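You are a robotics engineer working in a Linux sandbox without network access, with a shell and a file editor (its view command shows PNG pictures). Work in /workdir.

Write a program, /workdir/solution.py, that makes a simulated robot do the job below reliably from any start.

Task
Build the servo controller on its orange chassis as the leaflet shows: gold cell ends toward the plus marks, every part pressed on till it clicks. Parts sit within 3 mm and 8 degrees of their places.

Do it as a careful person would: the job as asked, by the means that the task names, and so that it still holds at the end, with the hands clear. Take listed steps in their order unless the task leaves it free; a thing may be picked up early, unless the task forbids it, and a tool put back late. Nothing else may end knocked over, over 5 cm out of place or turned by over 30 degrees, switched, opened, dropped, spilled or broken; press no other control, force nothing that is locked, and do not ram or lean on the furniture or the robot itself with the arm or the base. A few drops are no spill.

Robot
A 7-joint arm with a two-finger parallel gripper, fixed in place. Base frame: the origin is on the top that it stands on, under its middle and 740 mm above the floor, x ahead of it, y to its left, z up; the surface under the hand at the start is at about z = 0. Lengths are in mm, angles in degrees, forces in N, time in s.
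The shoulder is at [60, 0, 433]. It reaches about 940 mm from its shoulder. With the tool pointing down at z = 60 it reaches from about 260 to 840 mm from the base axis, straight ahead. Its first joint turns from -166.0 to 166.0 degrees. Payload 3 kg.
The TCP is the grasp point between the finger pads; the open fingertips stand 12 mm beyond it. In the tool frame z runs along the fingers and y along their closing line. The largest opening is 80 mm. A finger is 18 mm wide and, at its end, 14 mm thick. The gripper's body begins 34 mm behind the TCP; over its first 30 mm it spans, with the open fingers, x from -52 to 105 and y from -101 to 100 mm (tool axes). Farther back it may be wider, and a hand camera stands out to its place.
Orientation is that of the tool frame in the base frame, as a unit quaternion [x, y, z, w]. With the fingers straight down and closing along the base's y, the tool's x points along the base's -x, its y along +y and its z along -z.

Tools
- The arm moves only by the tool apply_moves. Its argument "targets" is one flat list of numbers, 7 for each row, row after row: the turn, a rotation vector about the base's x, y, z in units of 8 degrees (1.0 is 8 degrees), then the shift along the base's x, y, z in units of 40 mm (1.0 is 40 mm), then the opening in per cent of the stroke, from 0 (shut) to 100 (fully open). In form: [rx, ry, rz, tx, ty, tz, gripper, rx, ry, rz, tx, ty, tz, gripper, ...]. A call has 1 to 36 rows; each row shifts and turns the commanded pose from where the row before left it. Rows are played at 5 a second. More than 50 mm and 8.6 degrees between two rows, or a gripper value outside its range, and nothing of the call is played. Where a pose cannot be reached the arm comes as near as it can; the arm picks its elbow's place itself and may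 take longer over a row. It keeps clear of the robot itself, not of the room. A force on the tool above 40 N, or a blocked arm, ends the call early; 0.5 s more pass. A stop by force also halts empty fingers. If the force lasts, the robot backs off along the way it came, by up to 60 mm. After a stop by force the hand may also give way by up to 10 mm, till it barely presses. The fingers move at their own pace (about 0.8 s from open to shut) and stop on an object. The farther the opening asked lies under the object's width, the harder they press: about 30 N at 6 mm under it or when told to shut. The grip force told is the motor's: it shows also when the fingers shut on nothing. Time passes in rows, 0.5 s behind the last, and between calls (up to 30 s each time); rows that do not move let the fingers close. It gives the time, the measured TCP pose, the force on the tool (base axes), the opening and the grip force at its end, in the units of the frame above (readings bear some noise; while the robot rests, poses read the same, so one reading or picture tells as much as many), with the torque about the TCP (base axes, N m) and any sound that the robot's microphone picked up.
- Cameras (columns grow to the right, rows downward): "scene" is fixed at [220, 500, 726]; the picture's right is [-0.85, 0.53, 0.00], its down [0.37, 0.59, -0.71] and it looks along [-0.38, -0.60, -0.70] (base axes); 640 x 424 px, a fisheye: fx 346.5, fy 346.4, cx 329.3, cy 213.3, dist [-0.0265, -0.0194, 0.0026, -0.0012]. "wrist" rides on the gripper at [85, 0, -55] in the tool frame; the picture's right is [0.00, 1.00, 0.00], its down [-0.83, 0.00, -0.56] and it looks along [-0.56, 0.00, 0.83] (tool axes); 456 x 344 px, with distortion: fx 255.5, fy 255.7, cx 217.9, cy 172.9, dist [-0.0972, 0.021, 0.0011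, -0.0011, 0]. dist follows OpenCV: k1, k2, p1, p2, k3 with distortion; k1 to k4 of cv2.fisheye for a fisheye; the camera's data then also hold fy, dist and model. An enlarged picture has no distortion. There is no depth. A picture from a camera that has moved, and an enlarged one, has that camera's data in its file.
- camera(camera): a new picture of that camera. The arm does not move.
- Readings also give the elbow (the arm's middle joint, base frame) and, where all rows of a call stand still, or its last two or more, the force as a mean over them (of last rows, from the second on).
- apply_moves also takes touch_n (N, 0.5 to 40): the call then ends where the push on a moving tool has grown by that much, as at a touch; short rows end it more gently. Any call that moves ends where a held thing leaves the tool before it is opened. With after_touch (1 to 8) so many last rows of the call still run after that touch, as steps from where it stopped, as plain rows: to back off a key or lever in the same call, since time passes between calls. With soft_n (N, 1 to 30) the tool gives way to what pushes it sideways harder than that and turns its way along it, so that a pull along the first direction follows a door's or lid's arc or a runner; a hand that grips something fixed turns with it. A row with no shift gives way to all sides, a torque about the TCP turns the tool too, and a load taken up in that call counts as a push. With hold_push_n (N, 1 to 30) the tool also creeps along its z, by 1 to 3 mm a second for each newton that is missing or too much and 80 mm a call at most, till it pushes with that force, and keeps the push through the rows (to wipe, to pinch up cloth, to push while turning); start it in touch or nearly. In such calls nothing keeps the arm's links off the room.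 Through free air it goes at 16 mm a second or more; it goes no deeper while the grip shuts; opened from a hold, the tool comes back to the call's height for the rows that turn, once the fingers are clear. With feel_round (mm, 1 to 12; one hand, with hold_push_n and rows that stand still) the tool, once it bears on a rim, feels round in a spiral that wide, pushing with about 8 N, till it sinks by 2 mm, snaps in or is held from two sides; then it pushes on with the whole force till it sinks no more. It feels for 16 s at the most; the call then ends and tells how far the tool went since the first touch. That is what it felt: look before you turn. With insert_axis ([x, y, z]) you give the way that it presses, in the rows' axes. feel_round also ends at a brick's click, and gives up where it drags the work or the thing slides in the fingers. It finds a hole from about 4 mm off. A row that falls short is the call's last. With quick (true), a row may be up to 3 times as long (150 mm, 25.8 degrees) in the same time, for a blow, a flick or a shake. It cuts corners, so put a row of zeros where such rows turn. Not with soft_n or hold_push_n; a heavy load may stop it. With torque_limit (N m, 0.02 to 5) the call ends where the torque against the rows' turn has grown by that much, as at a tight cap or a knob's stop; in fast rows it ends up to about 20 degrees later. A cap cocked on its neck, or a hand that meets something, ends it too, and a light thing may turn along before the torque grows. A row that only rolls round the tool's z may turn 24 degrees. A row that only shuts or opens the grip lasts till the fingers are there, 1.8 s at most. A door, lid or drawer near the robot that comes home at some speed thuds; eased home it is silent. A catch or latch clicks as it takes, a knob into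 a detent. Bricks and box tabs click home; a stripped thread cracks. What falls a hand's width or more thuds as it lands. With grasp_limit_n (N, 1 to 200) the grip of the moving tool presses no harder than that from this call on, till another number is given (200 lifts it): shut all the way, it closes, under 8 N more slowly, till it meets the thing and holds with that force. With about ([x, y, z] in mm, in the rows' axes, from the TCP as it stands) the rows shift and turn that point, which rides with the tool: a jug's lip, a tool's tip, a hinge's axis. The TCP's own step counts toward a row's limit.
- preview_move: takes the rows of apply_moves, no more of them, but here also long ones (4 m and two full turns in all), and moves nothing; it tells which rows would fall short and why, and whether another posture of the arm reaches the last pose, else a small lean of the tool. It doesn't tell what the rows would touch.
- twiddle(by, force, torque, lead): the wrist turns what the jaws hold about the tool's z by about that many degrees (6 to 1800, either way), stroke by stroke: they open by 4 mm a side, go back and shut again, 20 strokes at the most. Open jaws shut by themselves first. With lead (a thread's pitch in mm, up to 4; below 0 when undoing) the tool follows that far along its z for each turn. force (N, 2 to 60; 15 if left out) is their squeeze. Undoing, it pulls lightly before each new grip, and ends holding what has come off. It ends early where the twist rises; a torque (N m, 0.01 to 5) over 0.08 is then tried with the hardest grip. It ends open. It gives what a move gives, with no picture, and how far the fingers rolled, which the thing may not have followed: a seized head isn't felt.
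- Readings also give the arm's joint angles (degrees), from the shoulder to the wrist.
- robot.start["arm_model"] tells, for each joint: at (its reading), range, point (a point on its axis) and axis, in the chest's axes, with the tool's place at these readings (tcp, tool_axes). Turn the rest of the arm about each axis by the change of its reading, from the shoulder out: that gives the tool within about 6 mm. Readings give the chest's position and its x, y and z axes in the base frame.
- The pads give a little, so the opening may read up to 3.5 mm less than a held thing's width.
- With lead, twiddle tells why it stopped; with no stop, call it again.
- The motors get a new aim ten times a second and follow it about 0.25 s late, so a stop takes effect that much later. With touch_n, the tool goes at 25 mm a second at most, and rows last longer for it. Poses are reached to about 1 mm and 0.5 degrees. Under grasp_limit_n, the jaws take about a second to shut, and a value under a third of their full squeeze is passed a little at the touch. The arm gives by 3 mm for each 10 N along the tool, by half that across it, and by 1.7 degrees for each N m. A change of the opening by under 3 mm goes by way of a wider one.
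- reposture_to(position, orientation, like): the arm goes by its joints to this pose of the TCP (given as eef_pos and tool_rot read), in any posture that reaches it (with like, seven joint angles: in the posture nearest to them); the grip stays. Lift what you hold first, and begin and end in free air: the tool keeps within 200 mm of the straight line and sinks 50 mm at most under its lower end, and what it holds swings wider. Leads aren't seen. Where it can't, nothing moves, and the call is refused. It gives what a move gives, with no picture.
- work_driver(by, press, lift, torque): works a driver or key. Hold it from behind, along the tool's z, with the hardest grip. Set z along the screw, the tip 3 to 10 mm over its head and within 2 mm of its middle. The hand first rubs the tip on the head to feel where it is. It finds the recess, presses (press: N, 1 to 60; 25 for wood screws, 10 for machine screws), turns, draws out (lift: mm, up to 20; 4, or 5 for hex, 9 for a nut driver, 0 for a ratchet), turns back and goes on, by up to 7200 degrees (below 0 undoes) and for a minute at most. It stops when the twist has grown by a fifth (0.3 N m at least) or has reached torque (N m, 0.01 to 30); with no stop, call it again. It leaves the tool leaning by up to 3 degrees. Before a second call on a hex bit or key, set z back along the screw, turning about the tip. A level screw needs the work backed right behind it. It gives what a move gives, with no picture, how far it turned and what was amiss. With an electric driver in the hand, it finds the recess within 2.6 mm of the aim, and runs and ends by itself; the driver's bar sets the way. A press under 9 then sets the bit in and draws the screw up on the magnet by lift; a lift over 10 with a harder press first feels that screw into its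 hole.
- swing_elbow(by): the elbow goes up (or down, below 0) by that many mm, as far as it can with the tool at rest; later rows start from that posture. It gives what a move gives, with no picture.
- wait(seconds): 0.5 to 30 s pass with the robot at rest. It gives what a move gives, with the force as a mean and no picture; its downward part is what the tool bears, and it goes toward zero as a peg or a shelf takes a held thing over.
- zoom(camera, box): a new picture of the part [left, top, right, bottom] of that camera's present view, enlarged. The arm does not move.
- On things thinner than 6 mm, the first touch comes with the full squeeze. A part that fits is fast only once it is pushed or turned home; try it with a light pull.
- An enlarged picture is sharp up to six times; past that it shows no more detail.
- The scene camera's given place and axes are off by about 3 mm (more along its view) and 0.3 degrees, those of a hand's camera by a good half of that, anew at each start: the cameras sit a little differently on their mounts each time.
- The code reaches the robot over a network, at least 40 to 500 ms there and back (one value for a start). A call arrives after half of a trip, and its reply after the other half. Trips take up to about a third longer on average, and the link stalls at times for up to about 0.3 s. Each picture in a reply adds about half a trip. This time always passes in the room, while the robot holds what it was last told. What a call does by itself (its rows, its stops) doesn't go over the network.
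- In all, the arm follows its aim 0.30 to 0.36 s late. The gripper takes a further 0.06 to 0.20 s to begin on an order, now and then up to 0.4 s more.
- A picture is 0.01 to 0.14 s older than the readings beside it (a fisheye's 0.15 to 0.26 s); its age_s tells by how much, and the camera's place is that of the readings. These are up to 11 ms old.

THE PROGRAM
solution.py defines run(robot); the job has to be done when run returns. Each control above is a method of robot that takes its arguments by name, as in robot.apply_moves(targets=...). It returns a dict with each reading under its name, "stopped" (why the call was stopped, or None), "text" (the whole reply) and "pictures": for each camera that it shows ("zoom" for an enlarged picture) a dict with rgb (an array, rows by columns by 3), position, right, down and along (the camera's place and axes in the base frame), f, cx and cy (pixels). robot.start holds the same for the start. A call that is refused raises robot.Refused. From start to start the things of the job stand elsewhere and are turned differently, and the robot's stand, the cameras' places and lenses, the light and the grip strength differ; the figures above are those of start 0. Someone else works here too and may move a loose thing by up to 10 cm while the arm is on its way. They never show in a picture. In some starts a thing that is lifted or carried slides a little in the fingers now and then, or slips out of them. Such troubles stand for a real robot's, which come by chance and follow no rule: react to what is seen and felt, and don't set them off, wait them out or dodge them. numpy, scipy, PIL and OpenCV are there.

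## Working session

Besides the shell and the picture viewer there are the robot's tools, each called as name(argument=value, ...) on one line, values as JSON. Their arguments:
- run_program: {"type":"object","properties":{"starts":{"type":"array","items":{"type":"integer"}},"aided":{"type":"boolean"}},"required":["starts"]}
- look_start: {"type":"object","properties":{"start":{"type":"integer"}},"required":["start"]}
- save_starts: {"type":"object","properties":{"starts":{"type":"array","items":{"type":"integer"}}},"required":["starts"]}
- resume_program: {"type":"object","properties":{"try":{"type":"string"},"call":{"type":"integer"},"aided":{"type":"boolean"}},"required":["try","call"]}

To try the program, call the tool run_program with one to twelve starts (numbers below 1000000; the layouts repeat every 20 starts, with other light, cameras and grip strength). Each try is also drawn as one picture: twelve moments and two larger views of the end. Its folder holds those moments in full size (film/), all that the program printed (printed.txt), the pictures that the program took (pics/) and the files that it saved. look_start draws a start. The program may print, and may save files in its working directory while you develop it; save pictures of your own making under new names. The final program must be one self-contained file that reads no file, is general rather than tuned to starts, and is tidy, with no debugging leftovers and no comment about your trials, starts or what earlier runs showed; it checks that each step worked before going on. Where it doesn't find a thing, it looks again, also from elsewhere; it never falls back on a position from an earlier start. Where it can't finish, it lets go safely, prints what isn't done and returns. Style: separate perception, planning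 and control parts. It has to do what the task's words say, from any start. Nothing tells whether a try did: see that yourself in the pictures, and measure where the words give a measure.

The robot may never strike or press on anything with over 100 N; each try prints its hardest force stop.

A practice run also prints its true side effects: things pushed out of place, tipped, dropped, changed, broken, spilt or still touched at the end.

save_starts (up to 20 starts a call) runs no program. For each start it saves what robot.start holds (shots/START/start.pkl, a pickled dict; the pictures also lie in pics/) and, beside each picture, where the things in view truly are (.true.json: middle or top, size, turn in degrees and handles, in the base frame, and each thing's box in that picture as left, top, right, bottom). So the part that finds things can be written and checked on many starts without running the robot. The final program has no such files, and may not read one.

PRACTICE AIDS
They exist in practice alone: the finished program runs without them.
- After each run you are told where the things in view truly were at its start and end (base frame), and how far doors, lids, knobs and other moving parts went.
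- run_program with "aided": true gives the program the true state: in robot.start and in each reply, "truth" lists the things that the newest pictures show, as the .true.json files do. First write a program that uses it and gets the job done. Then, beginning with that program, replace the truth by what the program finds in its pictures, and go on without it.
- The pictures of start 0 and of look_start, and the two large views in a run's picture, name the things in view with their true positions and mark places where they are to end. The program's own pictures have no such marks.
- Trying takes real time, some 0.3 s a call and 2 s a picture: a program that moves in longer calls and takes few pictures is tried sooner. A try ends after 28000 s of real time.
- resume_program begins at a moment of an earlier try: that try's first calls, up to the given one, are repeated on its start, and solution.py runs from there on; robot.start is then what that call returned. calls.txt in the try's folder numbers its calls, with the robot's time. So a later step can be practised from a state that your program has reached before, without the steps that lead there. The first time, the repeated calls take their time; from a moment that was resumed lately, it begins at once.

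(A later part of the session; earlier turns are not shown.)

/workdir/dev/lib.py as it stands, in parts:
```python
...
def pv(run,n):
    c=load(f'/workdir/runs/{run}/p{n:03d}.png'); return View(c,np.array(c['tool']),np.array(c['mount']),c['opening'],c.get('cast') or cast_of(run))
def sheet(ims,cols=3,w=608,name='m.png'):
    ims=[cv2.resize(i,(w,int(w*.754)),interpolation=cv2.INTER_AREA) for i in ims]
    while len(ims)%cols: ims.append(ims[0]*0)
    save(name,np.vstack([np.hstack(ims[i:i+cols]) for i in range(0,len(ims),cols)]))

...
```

View /workdir/dev/m.png

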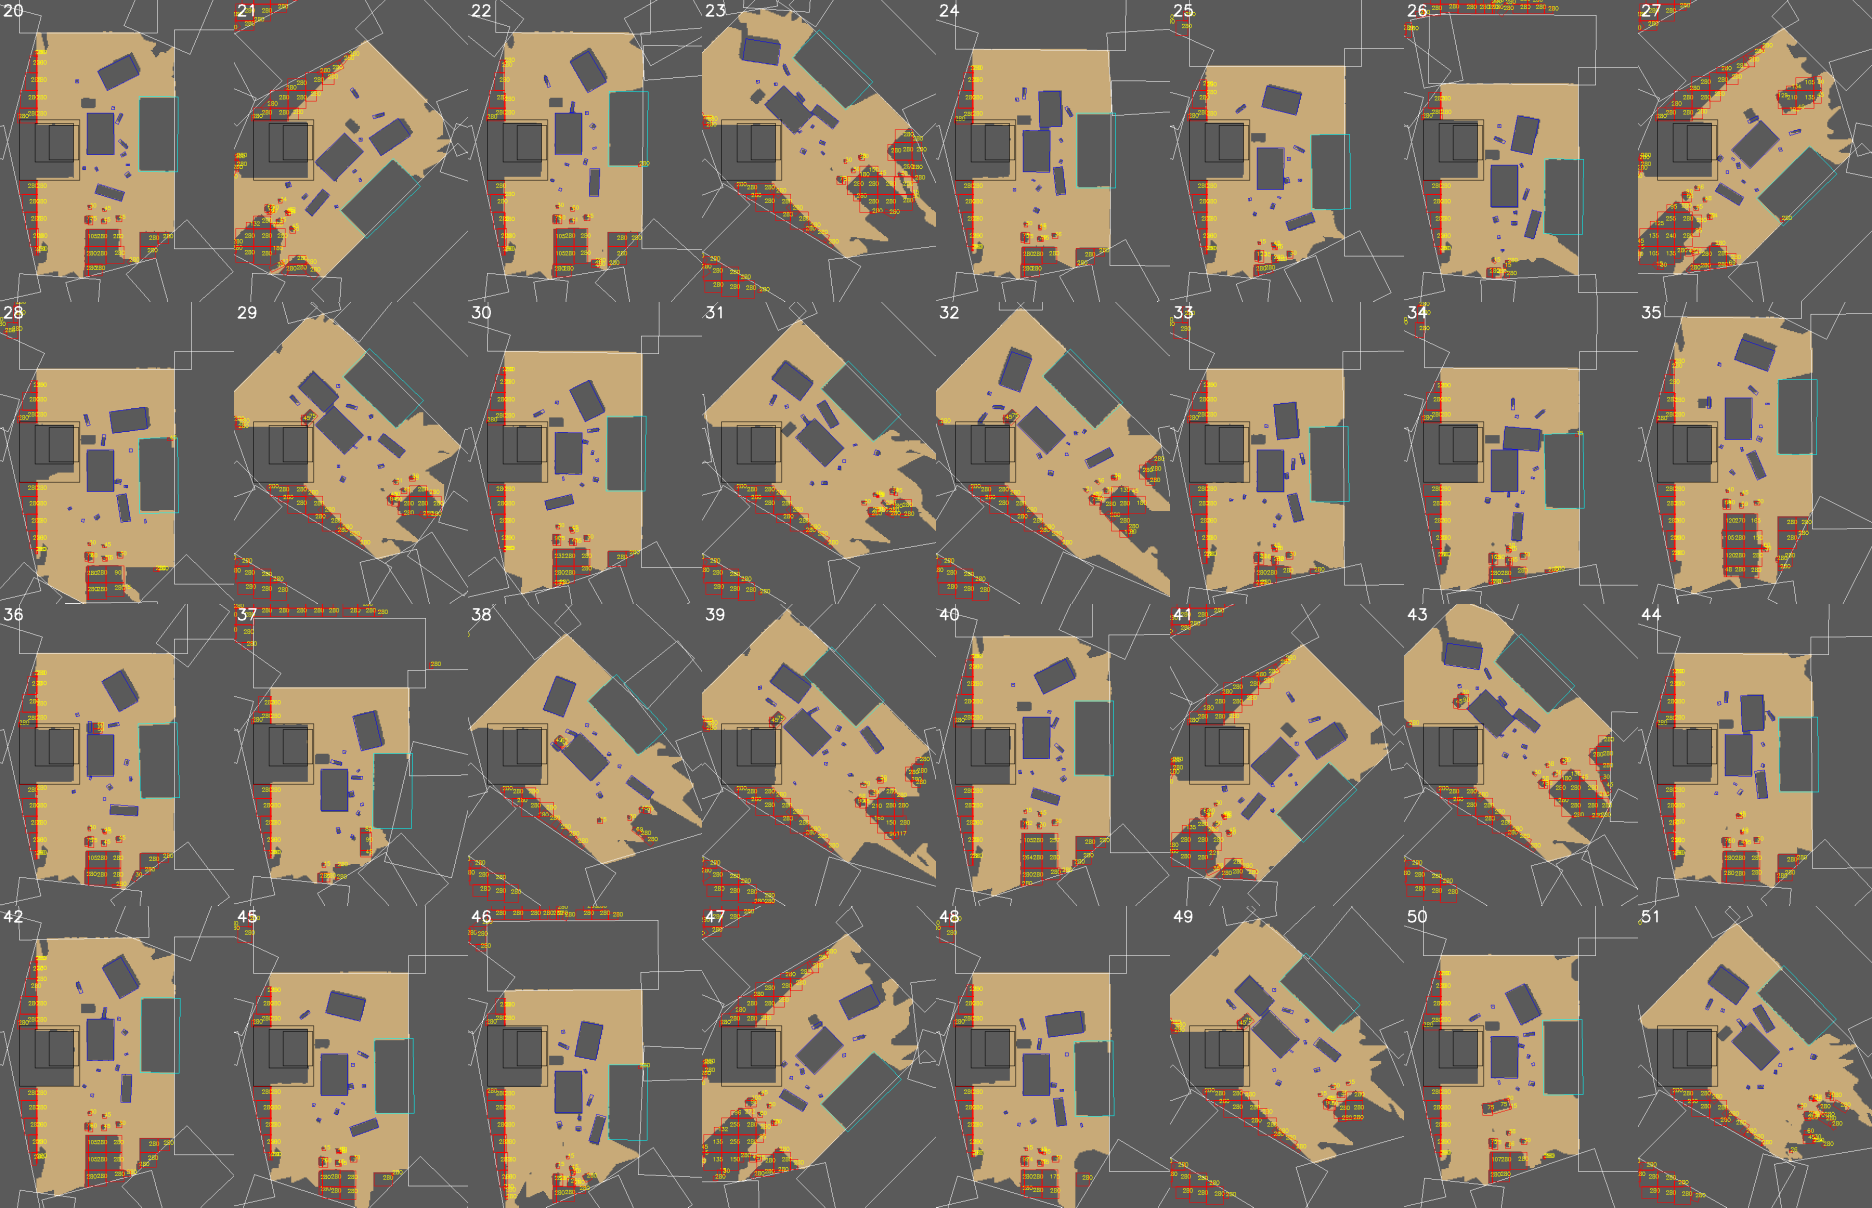

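```bash
cd /workdir/dev; export OMP_NUM_THREADS=1; export PYTHONPATH=.:$PYTHONPATH; sed -n '/== hood/,/== knob/p' ../runs/035_start42/log.txt | cut -c1-180; sed -n '/== knob/,$p' ../runs/035_start45/log.txt | cut -c1-180; python - <<'E'
from lib import *
sheet([pv('035_start45',n).rgb for n in (141,143,145,147,149,148)],cols=3,w=500)
E
```

```text
[128] == hood  cpu 33 call 593
[130]  hover 0.83 49 29 [-99.  39.  40. 127. -32.  31. -96.] T[-2.9 -0.3  0. ] yaw -0.0 tilt 0
[132]   z [ 0.   0.1 -0.5] 0.78
[134]   shut 13.8 [0.5 1.3 1. ] [-0.2  0.2  0. ] [0. 0. 0.] 0.77 T[ 0.3 -0.1 -0.4] yaw 0.3 tilt 0 in tool [ 8.6 -4.8 56.1] 0.1
[134] PRINT Trouble with the hood: there is no clear way for the arm.
[134]  park at [ 212. -424.] lean 10
[134]     call 615 None stopped in row 10: the force on the tool changed by as much as was asked; the commanded pose now lie [-0.4  0.3  0.8]
[136]  hover 0.87 46 29 [-116.   34.   36.  132.  -11.   36. -132.] T[ 0.  0. -0.] yaw 0.3 tilt 0
[138]   z [ 0.1  0.3 -0.1] 0.76
[140]   shut 14.0 [0.2 0.5 0.7] [-0.3 -0.2  0. ] [0. 0. 0.] 0.69 T[ 0.9  0.1 -0.7] yaw 0.1 tilt 0 in tool [16.4 -4.8 55. ] 0.1
[140] REFUSED 70 [-76.7   6.2  44.8 161.7 -43.7   2.7 -75.6] [-66.7  14.4  29.6 157.3 -99.1  -9.  -26.8] it found no way there; nothing moved 14.0
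[140] REFUSED 70 [-66.3  14.3  29.2 157.7 -97.   -9.3 -28.9] [ -53.8   22.2   12.3  153.2 -150.9  -21.2   19. ] it found no way there; nothing moved 14.0
[140]  seat 26 [ -51.   22.    8.  154. -147.  -22.   14.] centred by [0.  0.2 0. ]
[140]   in    [-1.5 -0.6 -2.6] [-0.3  1.8  0.9]
[140]     call 669 snap None [-0.3 -0.6  3.7]
[140]    force before/after 2.6 [-0.3 -0.6  3.7] z 3.8
[140]   press hood [-0.1 -0.7  0.8] [-0.3 -0.6  3.7] 1
[140] == knob  cpu 36 call 670
[139] == knob  cpu 32 call 682
[141]  hover 0.92 38 33 [ 41.  25. -12. 155.  58.   9. -27.] T[-0.6  0.4  0.6] yaw -0.0 tilt 0
[143]   z [ 0.4 -0.  -0.9] 0.29
[145]  hover 0.86 37 33 [ 44.  25. -18. 154.  47.  17. -20.] T[-0.1  0.4  0.6] yaw 0.0 tilt 0
[147]   z [ 0.  -0.2  0.1] 0.75
[149]   shut 16.5 [ 0.3 -0.2 -0.5] [-0.3 -0.1  0. ] [0. 0. 0.] 0.0 T[ 0.1 -0.3 -0.9] yaw 0.0 tilt 0 in tool [-0.3 -0.1 17.1] 179.8
[149] REFUSED 70 [ 43.6  25.3 -18.1 153.4  44.2  16.2 -21.9] [-17.7  36.4  45.1 141.2 112.9 -27.1 -56. ] it found no way there; nothing moved 16.5
[149]  seat 15 [-42.  27.  63. 155. 134. -19. -49.] centred by [ 0.  -0.1  0. ]
[149]   in    [ 1.  -0.3 -6.3] [0.2 0.3 0.1]
[149]     call 737 snap None [-0.1  0.2  0.2]
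[149]    force before/after 0.3 [-0.1  0.2  0.2] z 4.1
[149]   press knob [-0.2 -0.1  1.1] [-0.1  0.2  0.2] 1
[149] PRINT The servo controller is built.
```

View /workdir/dev/m.png

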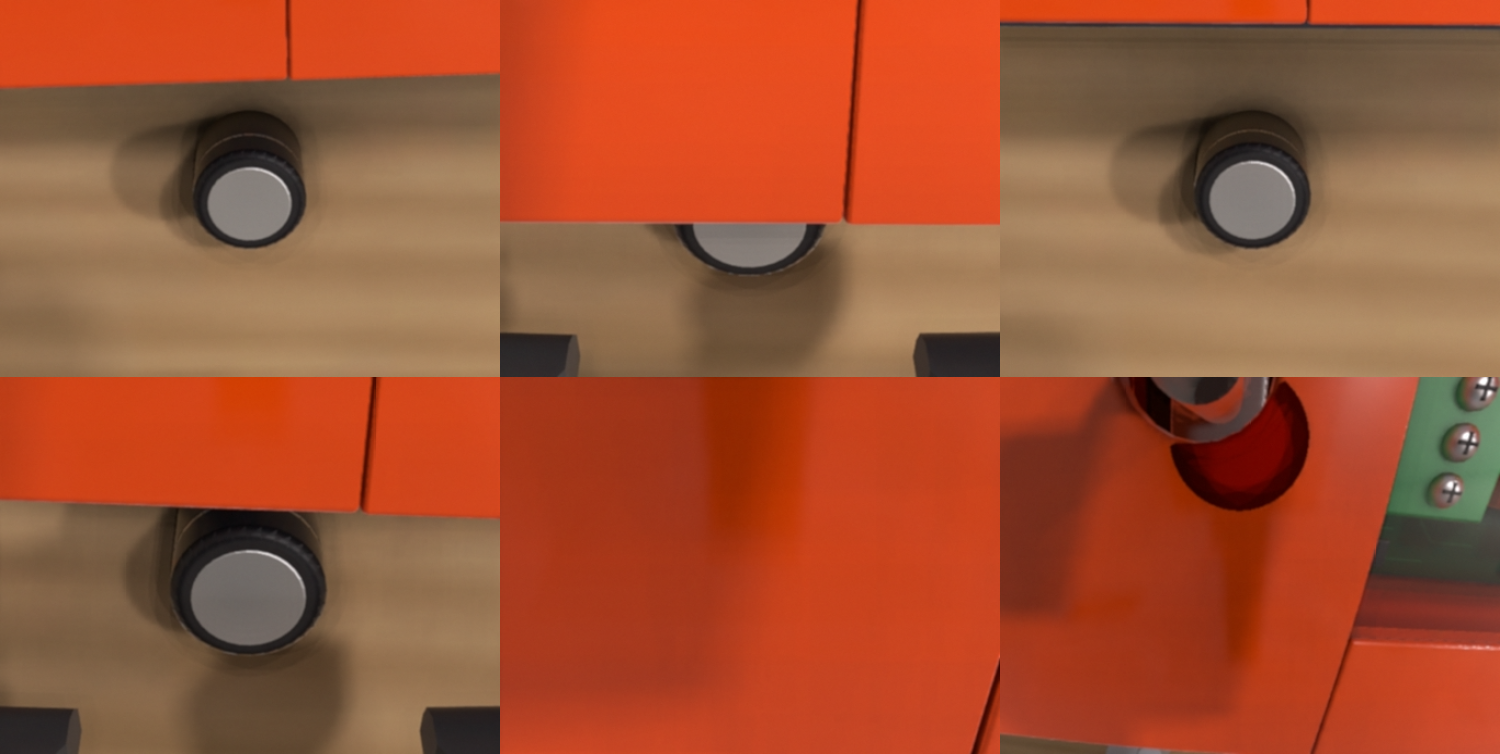

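```bash
cd /workdir; ls; wc -l src/*; cat build.sh res.sh brief.sh
```

```text
__pycache__
brief.sh
build.sh
dev
m_scene.png
pics
res.sh
runs
shots
solution.py
src
src_bak1
src_bak2
src_bak3
src_bak4
start0
  144 src/a_geometry.py
   92 src/b_kit.py
  114 src/b_shapes.py
  167 src/c_search.py
  194 src/c_vision.py
  100 src/c_world.py
  186 src/d_arm.py
  278 src/e_plan.py
  125 src/f_control.py
  369 src/g_job.py
 1769 total
#!/bin/bash
cd /workdir/src
F="a_geometry.py b_shapes.py b_kit.py c_vision.py c_search.py c_world.py d_arm.py e_plan.py f_control.py g_job.py"
if [ "$1" = final ]; then cat $F | grep -v '# DEV$' | sed 's/  # FINAL$//' > ../solution.py; else cat $F ../dev/devlog.py $1 | grep -v '# FINAL$' > ../solution.py; fi
python -m py_compile ../solution.py
#!/bin/bash
# res.sh folder call
printf "\nRESUME = ('$1', $2)\n" > /workdir/dev/resume.py
/workdir/build.sh ../dev/resume.py
#!/bin/bash
# only the unusual lines of a run
for r in "$@"; do echo "#### $r"; grep -v -E '\]  hover 0\.[6-9]|\]   z .* 0\.[6-9][0-9]?$|\]  seat |plus|REFUSED|\] DEV|call [0-9]+ (None stopped in row [0-9]+: the force on the tool changed|snap )|\]   in  |force before|\]   press .* 1$|\]   shut.* 0\.[6-9][0-9]? |found .* 0\.[7-9][0-9]? |^  |   hold|\] chassis|park at' runs/$r/log.txt | cut -c1-${W:-170} | awk '/\] == /{printf "%s ", $3"@"$NF; p=1; next} /\]   touch/{printf "t "; p=1; next} {if(p)print ""; p=0; print}' | head -${N:-30}; echo; done
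```

```bash
cd /workdir; cat src/a_geometry.py src/b_shapes.py src/b_kit.py
```

```text
"""Builds the servo controller on its orange chassis.

Perception matches models of the kit to pictures of the hand's camera. Planning finds grips, postures and clear ways.
Control takes each part in the leaflet's order, feels it into its seat, and presses it on till it is heard to click.
"""
import itertools
import re
from dataclasses import dataclass, field

import cv2
import numpy as np
from scipy.ndimage import map_coordinates
from scipy.sparse.csgraph import dijkstra
from scipy.spatial.transform import Rotation

inv = np.linalg.inv
norm = np.linalg.norm
UP = np.array([0.0, 0.0, 1.0])
CHANCE = np.random.default_rng(0)
CUBE = np.array(list(itertools.product((1, -1), repeat=3)))


class Trouble(Exception):
    """A step did not work; the text says why."""


# ======================================================================================
# Geometry. Lengths are in mm, angles in degrees, poses are 4 x 4 matrices.
# ======================================================================================

def pose(p=(0, 0, 0), yaw=0.0, pitch=0.0, roll=0.0):
    """A pose, or as many as the arguments hold."""
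    angles = np.stack(np.broadcast_arrays(yaw, pitch, roll), -1)
    T = np.zeros((*np.broadcast_shapes(np.shape(p)[:-1], angles.shape[:-1]), 4, 4))
    T[..., :3, :3] = Rotation.from_euler('ZYX', angles, degrees=True).as_matrix()
    T[..., :3, 3], T[..., 3, 3] = p, 1
    return T


def twist(step):
    """The pose made of a shift (step[:3]) and a rotation vector (step[3:])."""
    T = pose(step[:3])
    T[:3, :3] = Rotation.from_rotvec(step[3:], degrees=True).as_matrix()
    return T


def downward(p, yaw=0.0, pitch=0.0, roll=0.0):
    """A tool pose that points down; at yaw 0 it closes along y, with the camera toward -x."""
    return pose(p, yaw, 180 + pitch, roll)


def shifted(T, x=0.0, y=0.0, z=0.0):
    return pose((x, y, z)) @ T


def carry(T, points):
    return np.asarray(points, float) @ T[:3, :3].T + T[:3, 3]


def heading(T):
    return float(np.degrees(np.arctan2(T[1, 0], T[0, 0])))


def turn_between(A, B):
    """The rotation vector, in base axes, that turns A into B."""
    return Rotation.from_matrix(B[:3, :3] @ A[:3, :3].T).as_rotvec(degrees=True)


def apart(A, B):
    return norm(A[:3, 3] - B[:3, 3])


def unit(v):
    return v / np.maximum(norm(v, axis=-1, keepdims=True), 1e-9)


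def dot(a, b):
    return (a * b).sum(-1)


def disc(centre, radius):
    return [(centre[0] + radius * np.cos(a), centre[1] + radius * np.sin(a)) for a in np.radians(np.arange(0, 360, 30))]


class Boxes:
    """A set of oriented boxes: frames (n, 4, 4) and half sizes (n, 3)."""

    def __init__(self, frames=(), halves=()):
        self.frames = np.array(frames, float).reshape(-1, 4, 4)
        self.halves = np.array(halves, float).reshape(-1, 3)

    @classmethod
    def spanning(cls, *spans):
        """Boxes along the axes, each given as (x0, x1, y0, y1, z0, z1)."""
        spans = np.array(spans, float).reshape(-1, 3, 2)
        return cls([pose(middle) for middle in spans.mean(2)], abs(np.diff(spans))[..., 0] / 2)

    def __add__(self, other):
        return Boxes([*self.frames, *other.frames], [*self.halves, *other.halves])

    def at(self, T):
        return Boxes(T @ self.frames, self.halves)

    def around(self, point, radius):
        near = norm(np.maximum(abs(self.local(point[None])[0]) - self.halves, 0), axis=1) < radius
        return Boxes(self.frames[near], self.halves[near])

    def local(self, points):
        """Points (n, 3) in the frame of each box, (n, boxes, 3)."""
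        axes = self.frames[:, :3, :3]
        origins = np.einsum('bi,bij->bj', self.frames[:, :3, 3], axes)
        return (points @ axes.transpose(1, 0, 2).reshape(3, -1)).reshape(len(points), len(axes), 3) - origins

    def distance(self, points, cap=150.0):
        """From points (..., 3) to the nearest box, up to the cap."""
        flat = np.reshape(points, (-1, 3))
        middles, spans = self.frames[:, :3, 3], dot(abs(self.frames[:, :3, :3]), self.halves[:, None]) + cap
        near = ((middles - spans < flat.max(0)) & (middles + spans > flat.min(0))).all(1)
        out = np.maximum(abs(Boxes(self.frames[near], self.halves[near]).local(flat)) - self.halves[near], 0)
        return np.sqrt(np.einsum('nbi,nbi->nb', out, out).min(1, initial=cap ** 2)).reshape(np.shape(points)[:-1])

    def hide(self, points, eye, slack=0.0):
        """Whether a box, grown by the slack, lies between each point and the eye."""
        start = self.local(np.reshape(points, (-1, 3)))
        way = self.local(eye[None]) - start + 1e-9
        low, high = ((side * (self.halves + slack) - start) / way for side in (-1, 1))
        return (np.maximum(low, high).min(-1, initial=1) > np.minimum(low, high).max(-1, initial=0)).any(1)

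    def gap(self, poses, other, cap=60.0):
        """For each pose of these boxes, their gap to the other boxes, by separating axes."""
        frames = np.reshape(poses, (-1, 1, 4, 4)) @ self.frames
        offsets = other.frames[:, :3, 3] - frames[:, :, None, :3, 3]
        out = abs(other.local(frames[..., :3, 3].reshape(-1, 3))).reshape(offsets.shape) - other.halves
        n, a, b = np.nonzero(norm(np.maximum(out, 0), axis=-1) < norm(self.halves, axis=1)[:, None] + cap)
        mine, theirs = frames[n, a, :3, :3], other.frames[b, :3, :3]
        rows, other_rows = mine.transpose(0, 2, 1), theirs.transpose(0, 2, 1)
        crossed = np.cross(rows[:, :, None], other_rows[:, None]).reshape(-1, 9, 3)
        axes = np.concatenate([rows, other_rows, unit(crossed)], 1)
        apartness = (abs(dot(axes, offsets[n, a, b, None])) - dot(abs(axes @ mine), self.halves[a, None])
                     - dot(abs(axes @ theirs), other.halves[b, None]))
        apartness[norm(axes, axis=-1) < 0.5] = -1e4
        gaps = np.full(len(frames), float(cap))
        np.minimum.at(gaps, n, apartness.max(1, initial=-1e4))
        return gaps


# ======================================================================================
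# What the kit looks like, and where the leaflet puts each part
# ======================================================================================

WOOD, ORANGE, RED, PURPLE, BLUE, GREEN, YELLOW, DARK, LIGHT, MUDDY = (1 << bit for bit in range(10))
GREY = DARK | LIGHT


@dataclass
class Solid:
    """A convex prism of one colour. The edges of a detail count only in the last passes of a fit."""
    outline: np.ndarray
    low: float
    high: float
    colour: int
    detail: bool = False
    frame: np.ndarray = field(default_factory=pose)

    @property
    def round(self):
        return len(self.outline) > 4

    def box(self):
        (x0, y0), (x1, y1) = self.outline.min(0), self.outline.max(0)
        return Boxes.spanning((x0, x1, y0, y1, self.low, self.high)).at(self.frame)


def block(x, y, length, width, low, high, colour, detail=False, frame=pose()):
    corners = np.array([(-1, -1), (1, -1), (1, 1), (-1, 1)]) * (length / 2, width / 2) + (x, y)
    return Solid(corners, low, high, colour, detail, frame)


def rod(x, y, diameter, low, high, colour, detail=False, frame=pose()):
    angles = np.linspace(0, 2 * np.pi, 32, endpoint=False)
    return Solid(np.c_[np.cos(angles), np.sin(angles)] * diameter / 2 + (x, y), low, high, colour, detail, frame)


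def socket(x, length, width, low, high, wall=2.0):
    return ([block(x + s * (length - wall) / 2, 0, wall, width, low, high, DARK, True) for s in (1, -1)]
            + [block(x, s * (width - wall) / 2, length - wall, wall, low, high, DARK, True) for s in (1, -1)])


class Shape:
    """Solids, sampled along their edges and over their faces, so that they can be matched to a picture.

    The colour gives the shape away; it looks the same after a turn by its period, or after any if that is 0. It can be held
    by its handle, which is a slice of its solids; the pads must then cover some of the core.
    """

    def __init__(self, colour, period, spacing, solids, handle=slice(None)):
        self.colour, self.period, self.solids = colour, period, solids
        self.boxes = sum((solid.box() for solid in solids), Boxes())
        edges, faces, corners, planes, self.first_planes = [], [], [], [], []
        for index, solid in enumerate(solids):
            sides = len(solid.outline)
            low, high = (carry(solid.frame, np.c_[solid.outline, [z] * sides]) for z in (solid.low, solid.high))
            up, following = solid.frame[:3, 2], np.roll(np.arange(sides), -1)
            normals = unit(np.cross(low[following] - low, up))
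            self.first_planes.append(len(planes))
            planes.extend(np.c_[[*normals, up, -up], [*dot(normals, low), up @ high[0], -up @ low[0]]])
            thin = solid.high - solid.low < 0.3
            for i, j in enumerate(following):
                lines = [(high[i], high[j], normals[i], up, False)]
                if not thin:
                    lines += [(low[i], low[j], normals[i], -up, False), (low[j], high[j], normals[i], normals[j], solid.round)]
                    if not solid.round or i % 4 == 0:
                        faces += [(*p, *normals[i], solid.colour) for p in
                                  self.over(low[i], low[j] - low[i], high[i] - low[i], 1.6 * spacing)]
                for a, b, first, second, smooth in lines:
                    count = max(int(norm(b - a) / spacing), 1)
                    if smooth or not solid.round or i % max(int(spacing / norm(b - a)), 1) == 0:
                        edges += [(*(a + (b - a) * (k + 0.5) / count), *unit(b - a), *first, *second, smooth, solid.detail, index)
                                  for k in range(count)]
            for rim, normal in ((high, up), (low, -up)):
                a, b, d = rim[0], rim[sides // 4], rim[3 * sides // 4]
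                faces += [(*p, *normal, solid.colour) for p in self.over(a, b - a, d - a, 1.6 * spacing)]
            corners.append(np.vstack([low, high]))
        self.edge_table, self.corners, self.planes = np.array(edges), np.vstack(corners), np.array(planes)
        self.face_table = CHANCE.permutation(faces)
        self.middle = (self.corners.min(0) + self.corners.max(0)) / 2
        self.size = np.ptp(self.corners, axis=0)
        self.bounds = Boxes([pose(self.middle)], [self.size / 2])
        self.handle = np.vstack(corners[handle])
        self.handle_middle, half = (self.handle.min(0) + self.handle.max(0)) / 2, np.ptp(self.handle, axis=0) / 2
        self.axis = solids[0].frame[:3, 2] if solids[0].round else None
        self.core = Boxes([pose(self.handle_middle)], [(half - 2) * (1 if self.axis is None else abs(self.axis))])

    @staticmethod
    def over(corner, first, second, spacing):
        shares = [(np.arange(n) + 0.5) / n for n in (max(round(norm(side) / spacing), 1) for side in (first, second))]
        return [corner + a * first + b * second for a, b in itertools.product(*shares)]

    def unhidden(self, points, eye):
        """Whether no solid lies between each point and the eye."""
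        slope = unit(eye - points) @ self.planes[:, :3].T
        at = (self.planes[:, 3] - 0.03 - points @ self.planes[:, :3].T) / np.where(abs(slope) < 1e-9, 1e-9, slope)
        enters = np.maximum.reduceat(np.where(slope < 0, at, 0), self.first_planes, axis=1)
        leaves = np.minimum.reduceat(np.where(slope >= 0, at, 1e4), self.first_planes, axis=1)
        return ~(leaves > np.maximum(enters, 0)).any(1)

    def edges(self, eye, details=True):
        """Rows (point, direction, ...) of the edge samples that an eye in the shape's frame can see."""
        table = self.edge_table
        first, second = (dot(eye - table[:, :3], table[:, k:k + 3]) > 0 for k in (6, 9))
        table = table[np.where(table[:, 12] > 0, first ^ second, first | second) & (details | (table[:, 13] == 0))]
        return table[self.unhidden(table[:, :3], eye)]

    def faces(self, eye):
        """Points on the faces that the eye can see, their colours, and how squarely each is seen."""
        table = self.face_table[dot(unit(eye - self.face_table[:, :3]), self.face_table[:, 3:6]) > 0.15]
        table = table[self.unhidden(table[:, :3], eye)]
        return table[:, :3], table[:, 6].astype(int), dot(unit(eye - table[:, :3]), table[:, 3:6])


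PLATE_TOP, BOARD_TOP, HOOD_TOP, REST_TOP, FOOT = 23.0, 9.0, 40.0, 4.0, 6.0
BOARD_Y, SHAFT_X = 24.0, 67.0
HOLDER_X, HOLDER_Y, HOLDER_TOP, CELL_BED = 52.0, -32.0, 39.5, 26.5
PLUS_X, PLUS_Y = 26.0, -50.0
SOCKETS = {'display module': (-60, 25, 29), 'driver module': (-29, 20, 31), 'relay': (-3, 17.7, 21.8),
           'fuse': (19, 12.4, 21.8), 'terminal block': (41.3, 15.3, 24.3)}
ALONG_X = pose((0, 0, 9), pitch=90)


def holder(x):
    return ([block(x + s * 34.8, HOLDER_Y, 2.4, 20, PLATE_TOP, HOLDER_TOP, DARK, True) for s in (1, -1)]
            + [block(x + s * 22, HOLDER_Y + t * 11.1, 5.5, 2.5, PLATE_TOP, 36.4, DARK, True) for s in (1, -1) for t in (1, -1)]
            + [block(x, HOLDER_Y, 67, 12, PLATE_TOP, CELL_BED, DARK)])


CHASSIS = Shape(ORANGE, 360, 5, [
    block(0, -3.6, 240, 155, 0, 18.4, GREY), block(0, 0, 204, 124, 20, PLATE_TOP, ORANGE), *holder(-HOLDER_X), *holder(HOLDER_X),
    rod(0, HOLDER_Y, 17.5, PLATE_TOP, 28.3, DARK | ORANGE, True)])
BOARD = Shape(GREEN, 360, 4, [
    block(0, 0, 159.6, 55.6, 0, 8, GREY), block(0, 0, 158.8, 54.8, 8, BOARD_TOP, GREEN),
    block(SHAFT_X, 0, 12, 12, BOARD_TOP, 18, GREY), rod(SHAFT_X, 0, 6, 18, 51, GREY | WOOD | GREEN, True),
    *[wall for x, length, width in SOCKETS.values() for wall in socket(x, length, width, BOARD_TOP, 14)]], handle=slice(2))
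DISPLAY = Shape(DARK, 180, 2, [
    block(0, 0, 20, 24, 0, FOOT, DARK), block(0, 0, 26, 29.6, FOOT, 7.6, BLUE | DARK, True),
    block(0, 0, 25, 27.8, 7.6, 16.4, GREY | WOOD), block(0, 0, 22, 24, 16.6, 16.7, DARK)])
DRIVER = Shape(RED, 180, 2, [
    block(0, 0, 15, 26, 0, FOOT, DARK), block(0, 0, 20, 31.8, FOOT, 7.6, RED),
    *[block(0, s * 13.6, 10, 2.6, 7.6, 9.8, DARK, True) for s in (1, -1)], block(0, 0, 13.4, 22, 7.6, 20.8, GREY | WOOD)])
RELAY = Shape(BLUE, 180, 1.5, [block(0, 0, 13, 17, 0, FOOT, DARK), block(0, 0, 15, 19, FOOT, 21, BLUE)])
FUSE = Shape(YELLOW, 180, 1.5, [block(0, 0, 7.5, 17, 0, FOOT, DARK), block(0, 0, 9, 19.8, FOOT, 19, YELLOW)])
TERMINAL = Shape(GREEN, 180, 1.5, [
    block(0, 0, 10.6, 19.6, 0, FOOT, DARK), block(0, 0, 12.8, 21.8, FOOT, 19, GREEN),
    *[rod(0, y, 3.6, 19.2, 19.4, GREY | GREEN, True) for y in (-7.5, -2.5, 2.5, 7.5)]])
BUZZER = Shape(DARK, 0, 1.5, [
    rod(0, 0, 11.5, 0, FOOT, DARK), rod(0, 0, 15.9, FOOT, 17.8, DARK), rod(0, 0, 3, 18, 18.1, GREY, True)])
KNOB = Shape(DARK, 0, 1.5, [rod(0, 0, 17.9, 0, 15.6, DARK), rod(0, 0, 13.2, 16.7, 16.8, LIGHT | WOOD)])
CELL = Shape(PURPLE, 360, 2, [
    rod(0, 0, 18, -31.8, 20.6, PURPLE, frame=ALONG_X), rod(0, 0, 18, 20.6, 31.6, YELLOW | ORANGE, frame=ALONG_X)])
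HOOD = Shape(ORANGE, 360, 5, [
    block(0, 0, 204, 124, 0, HOOD_TOP, ORANGE), block(0, -5, 53, 14, HOOD_TOP, 58, ORANGE, True),
    block(-13, 25, 130, 38, HOOD_TOP, 40.1, ~0), block(0, -41.8, 76, 12.6, HOOD_TOP, 40.1, GREY),
    rod(SHAFT_X, BOARD_Y, 9.2, HOOD_TOP, 40.1, ~0, True)], handle=slice(1, 2))
CELL_REST = Shape(GREY, 180, 4, [
    block(0, 0, 56, 84, 0, REST_TOP, GREY | PURPLE),
    *[block(x, y, 6, 2.5, REST_TOP, 13.5, GREY | PURPLE, True) for x in (-22, 22) for y in (-35, -13, 13, 35)]])

# The leaflet's frame lies in the middle of its front edge; the sheet leans back from there.
LEAFLET_WIDTH = 420.0
LEAFLET = Boxes.spanning((-216, 216, -5, 95, 0, 300)).at(pose(roll=-27))


@dataclass(eq=False)
class Part:
    """A part of the kit.

    It is held with the fingertips at its tip, or aside from there along its x axis, closing along its y axis turned by across.
    It is let go at the drop above its seat and then pressed on at its top. On its way in it meets less than the drag, in N.
    """
    name: str
    shape: Shape
    seat: np.ndarray = None
    tip: tuple = None
    width: float = None
    top: tuple = None
    drag: float = 2.4
    drop: float = 2.5
    across: float = 0.0
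    asides: tuple = (0,)
    place: np.ndarray = None
    last_seen: np.ndarray = None
    fitted: bool = False


def kit():
    """The parts, in the leaflet's order."""
    def module(name, shape, tip, width):
        seat = pose((SOCKETS[name][0], BOARD_Y, PLATE_TOP + BOARD_TOP + 1))
        return Part(name, shape, seat, (0, 0, tip), width, (0, 0, shape.size[2]))

    def cell(name, x):
        return Part(name, CELL, pose((x, HOLDER_Y, CELL_BED + 1.5)), (0.6, 0, 8.5), 65, (0, 0, 18), drag=7, drop=6.5, across=90)

    return [Part('main board', BOARD, pose((0, BOARD_Y, PLATE_TOP)), (0, 0, 2), 56, (8, 0, 14), drag=5,
                 asides=(0, 14, -14, 45, -45, 54, -54)),
            module('display module', DISPLAY, 9, 28), module('driver module', DRIVER, 11, 22),
            module('relay', RELAY, 8, 19), module('fuse', FUSE, 8, 20), module('terminal block', TERMINAL, 8, 22),
            Part('buzzer', BUZZER, pose((0, HOLDER_Y, PLATE_TOP)), (0, 0, 7.1), 16, (0, 0, 18), drag=5, drop=4),
            cell('first cell', -HOLDER_X), cell('second cell', HOLDER_X),
            Part('hood', HOOD, pose((0, 0, PLATE_TOP)), (0, -5, 42.5), 14, (0, -5, 58), drag=5),
            Part('knob', KNOB, pose((SHAFT_X, BOARD_Y, 65)), (0, 0, 4), 18, (0, 0, 16.8), drop=6.5)]
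```

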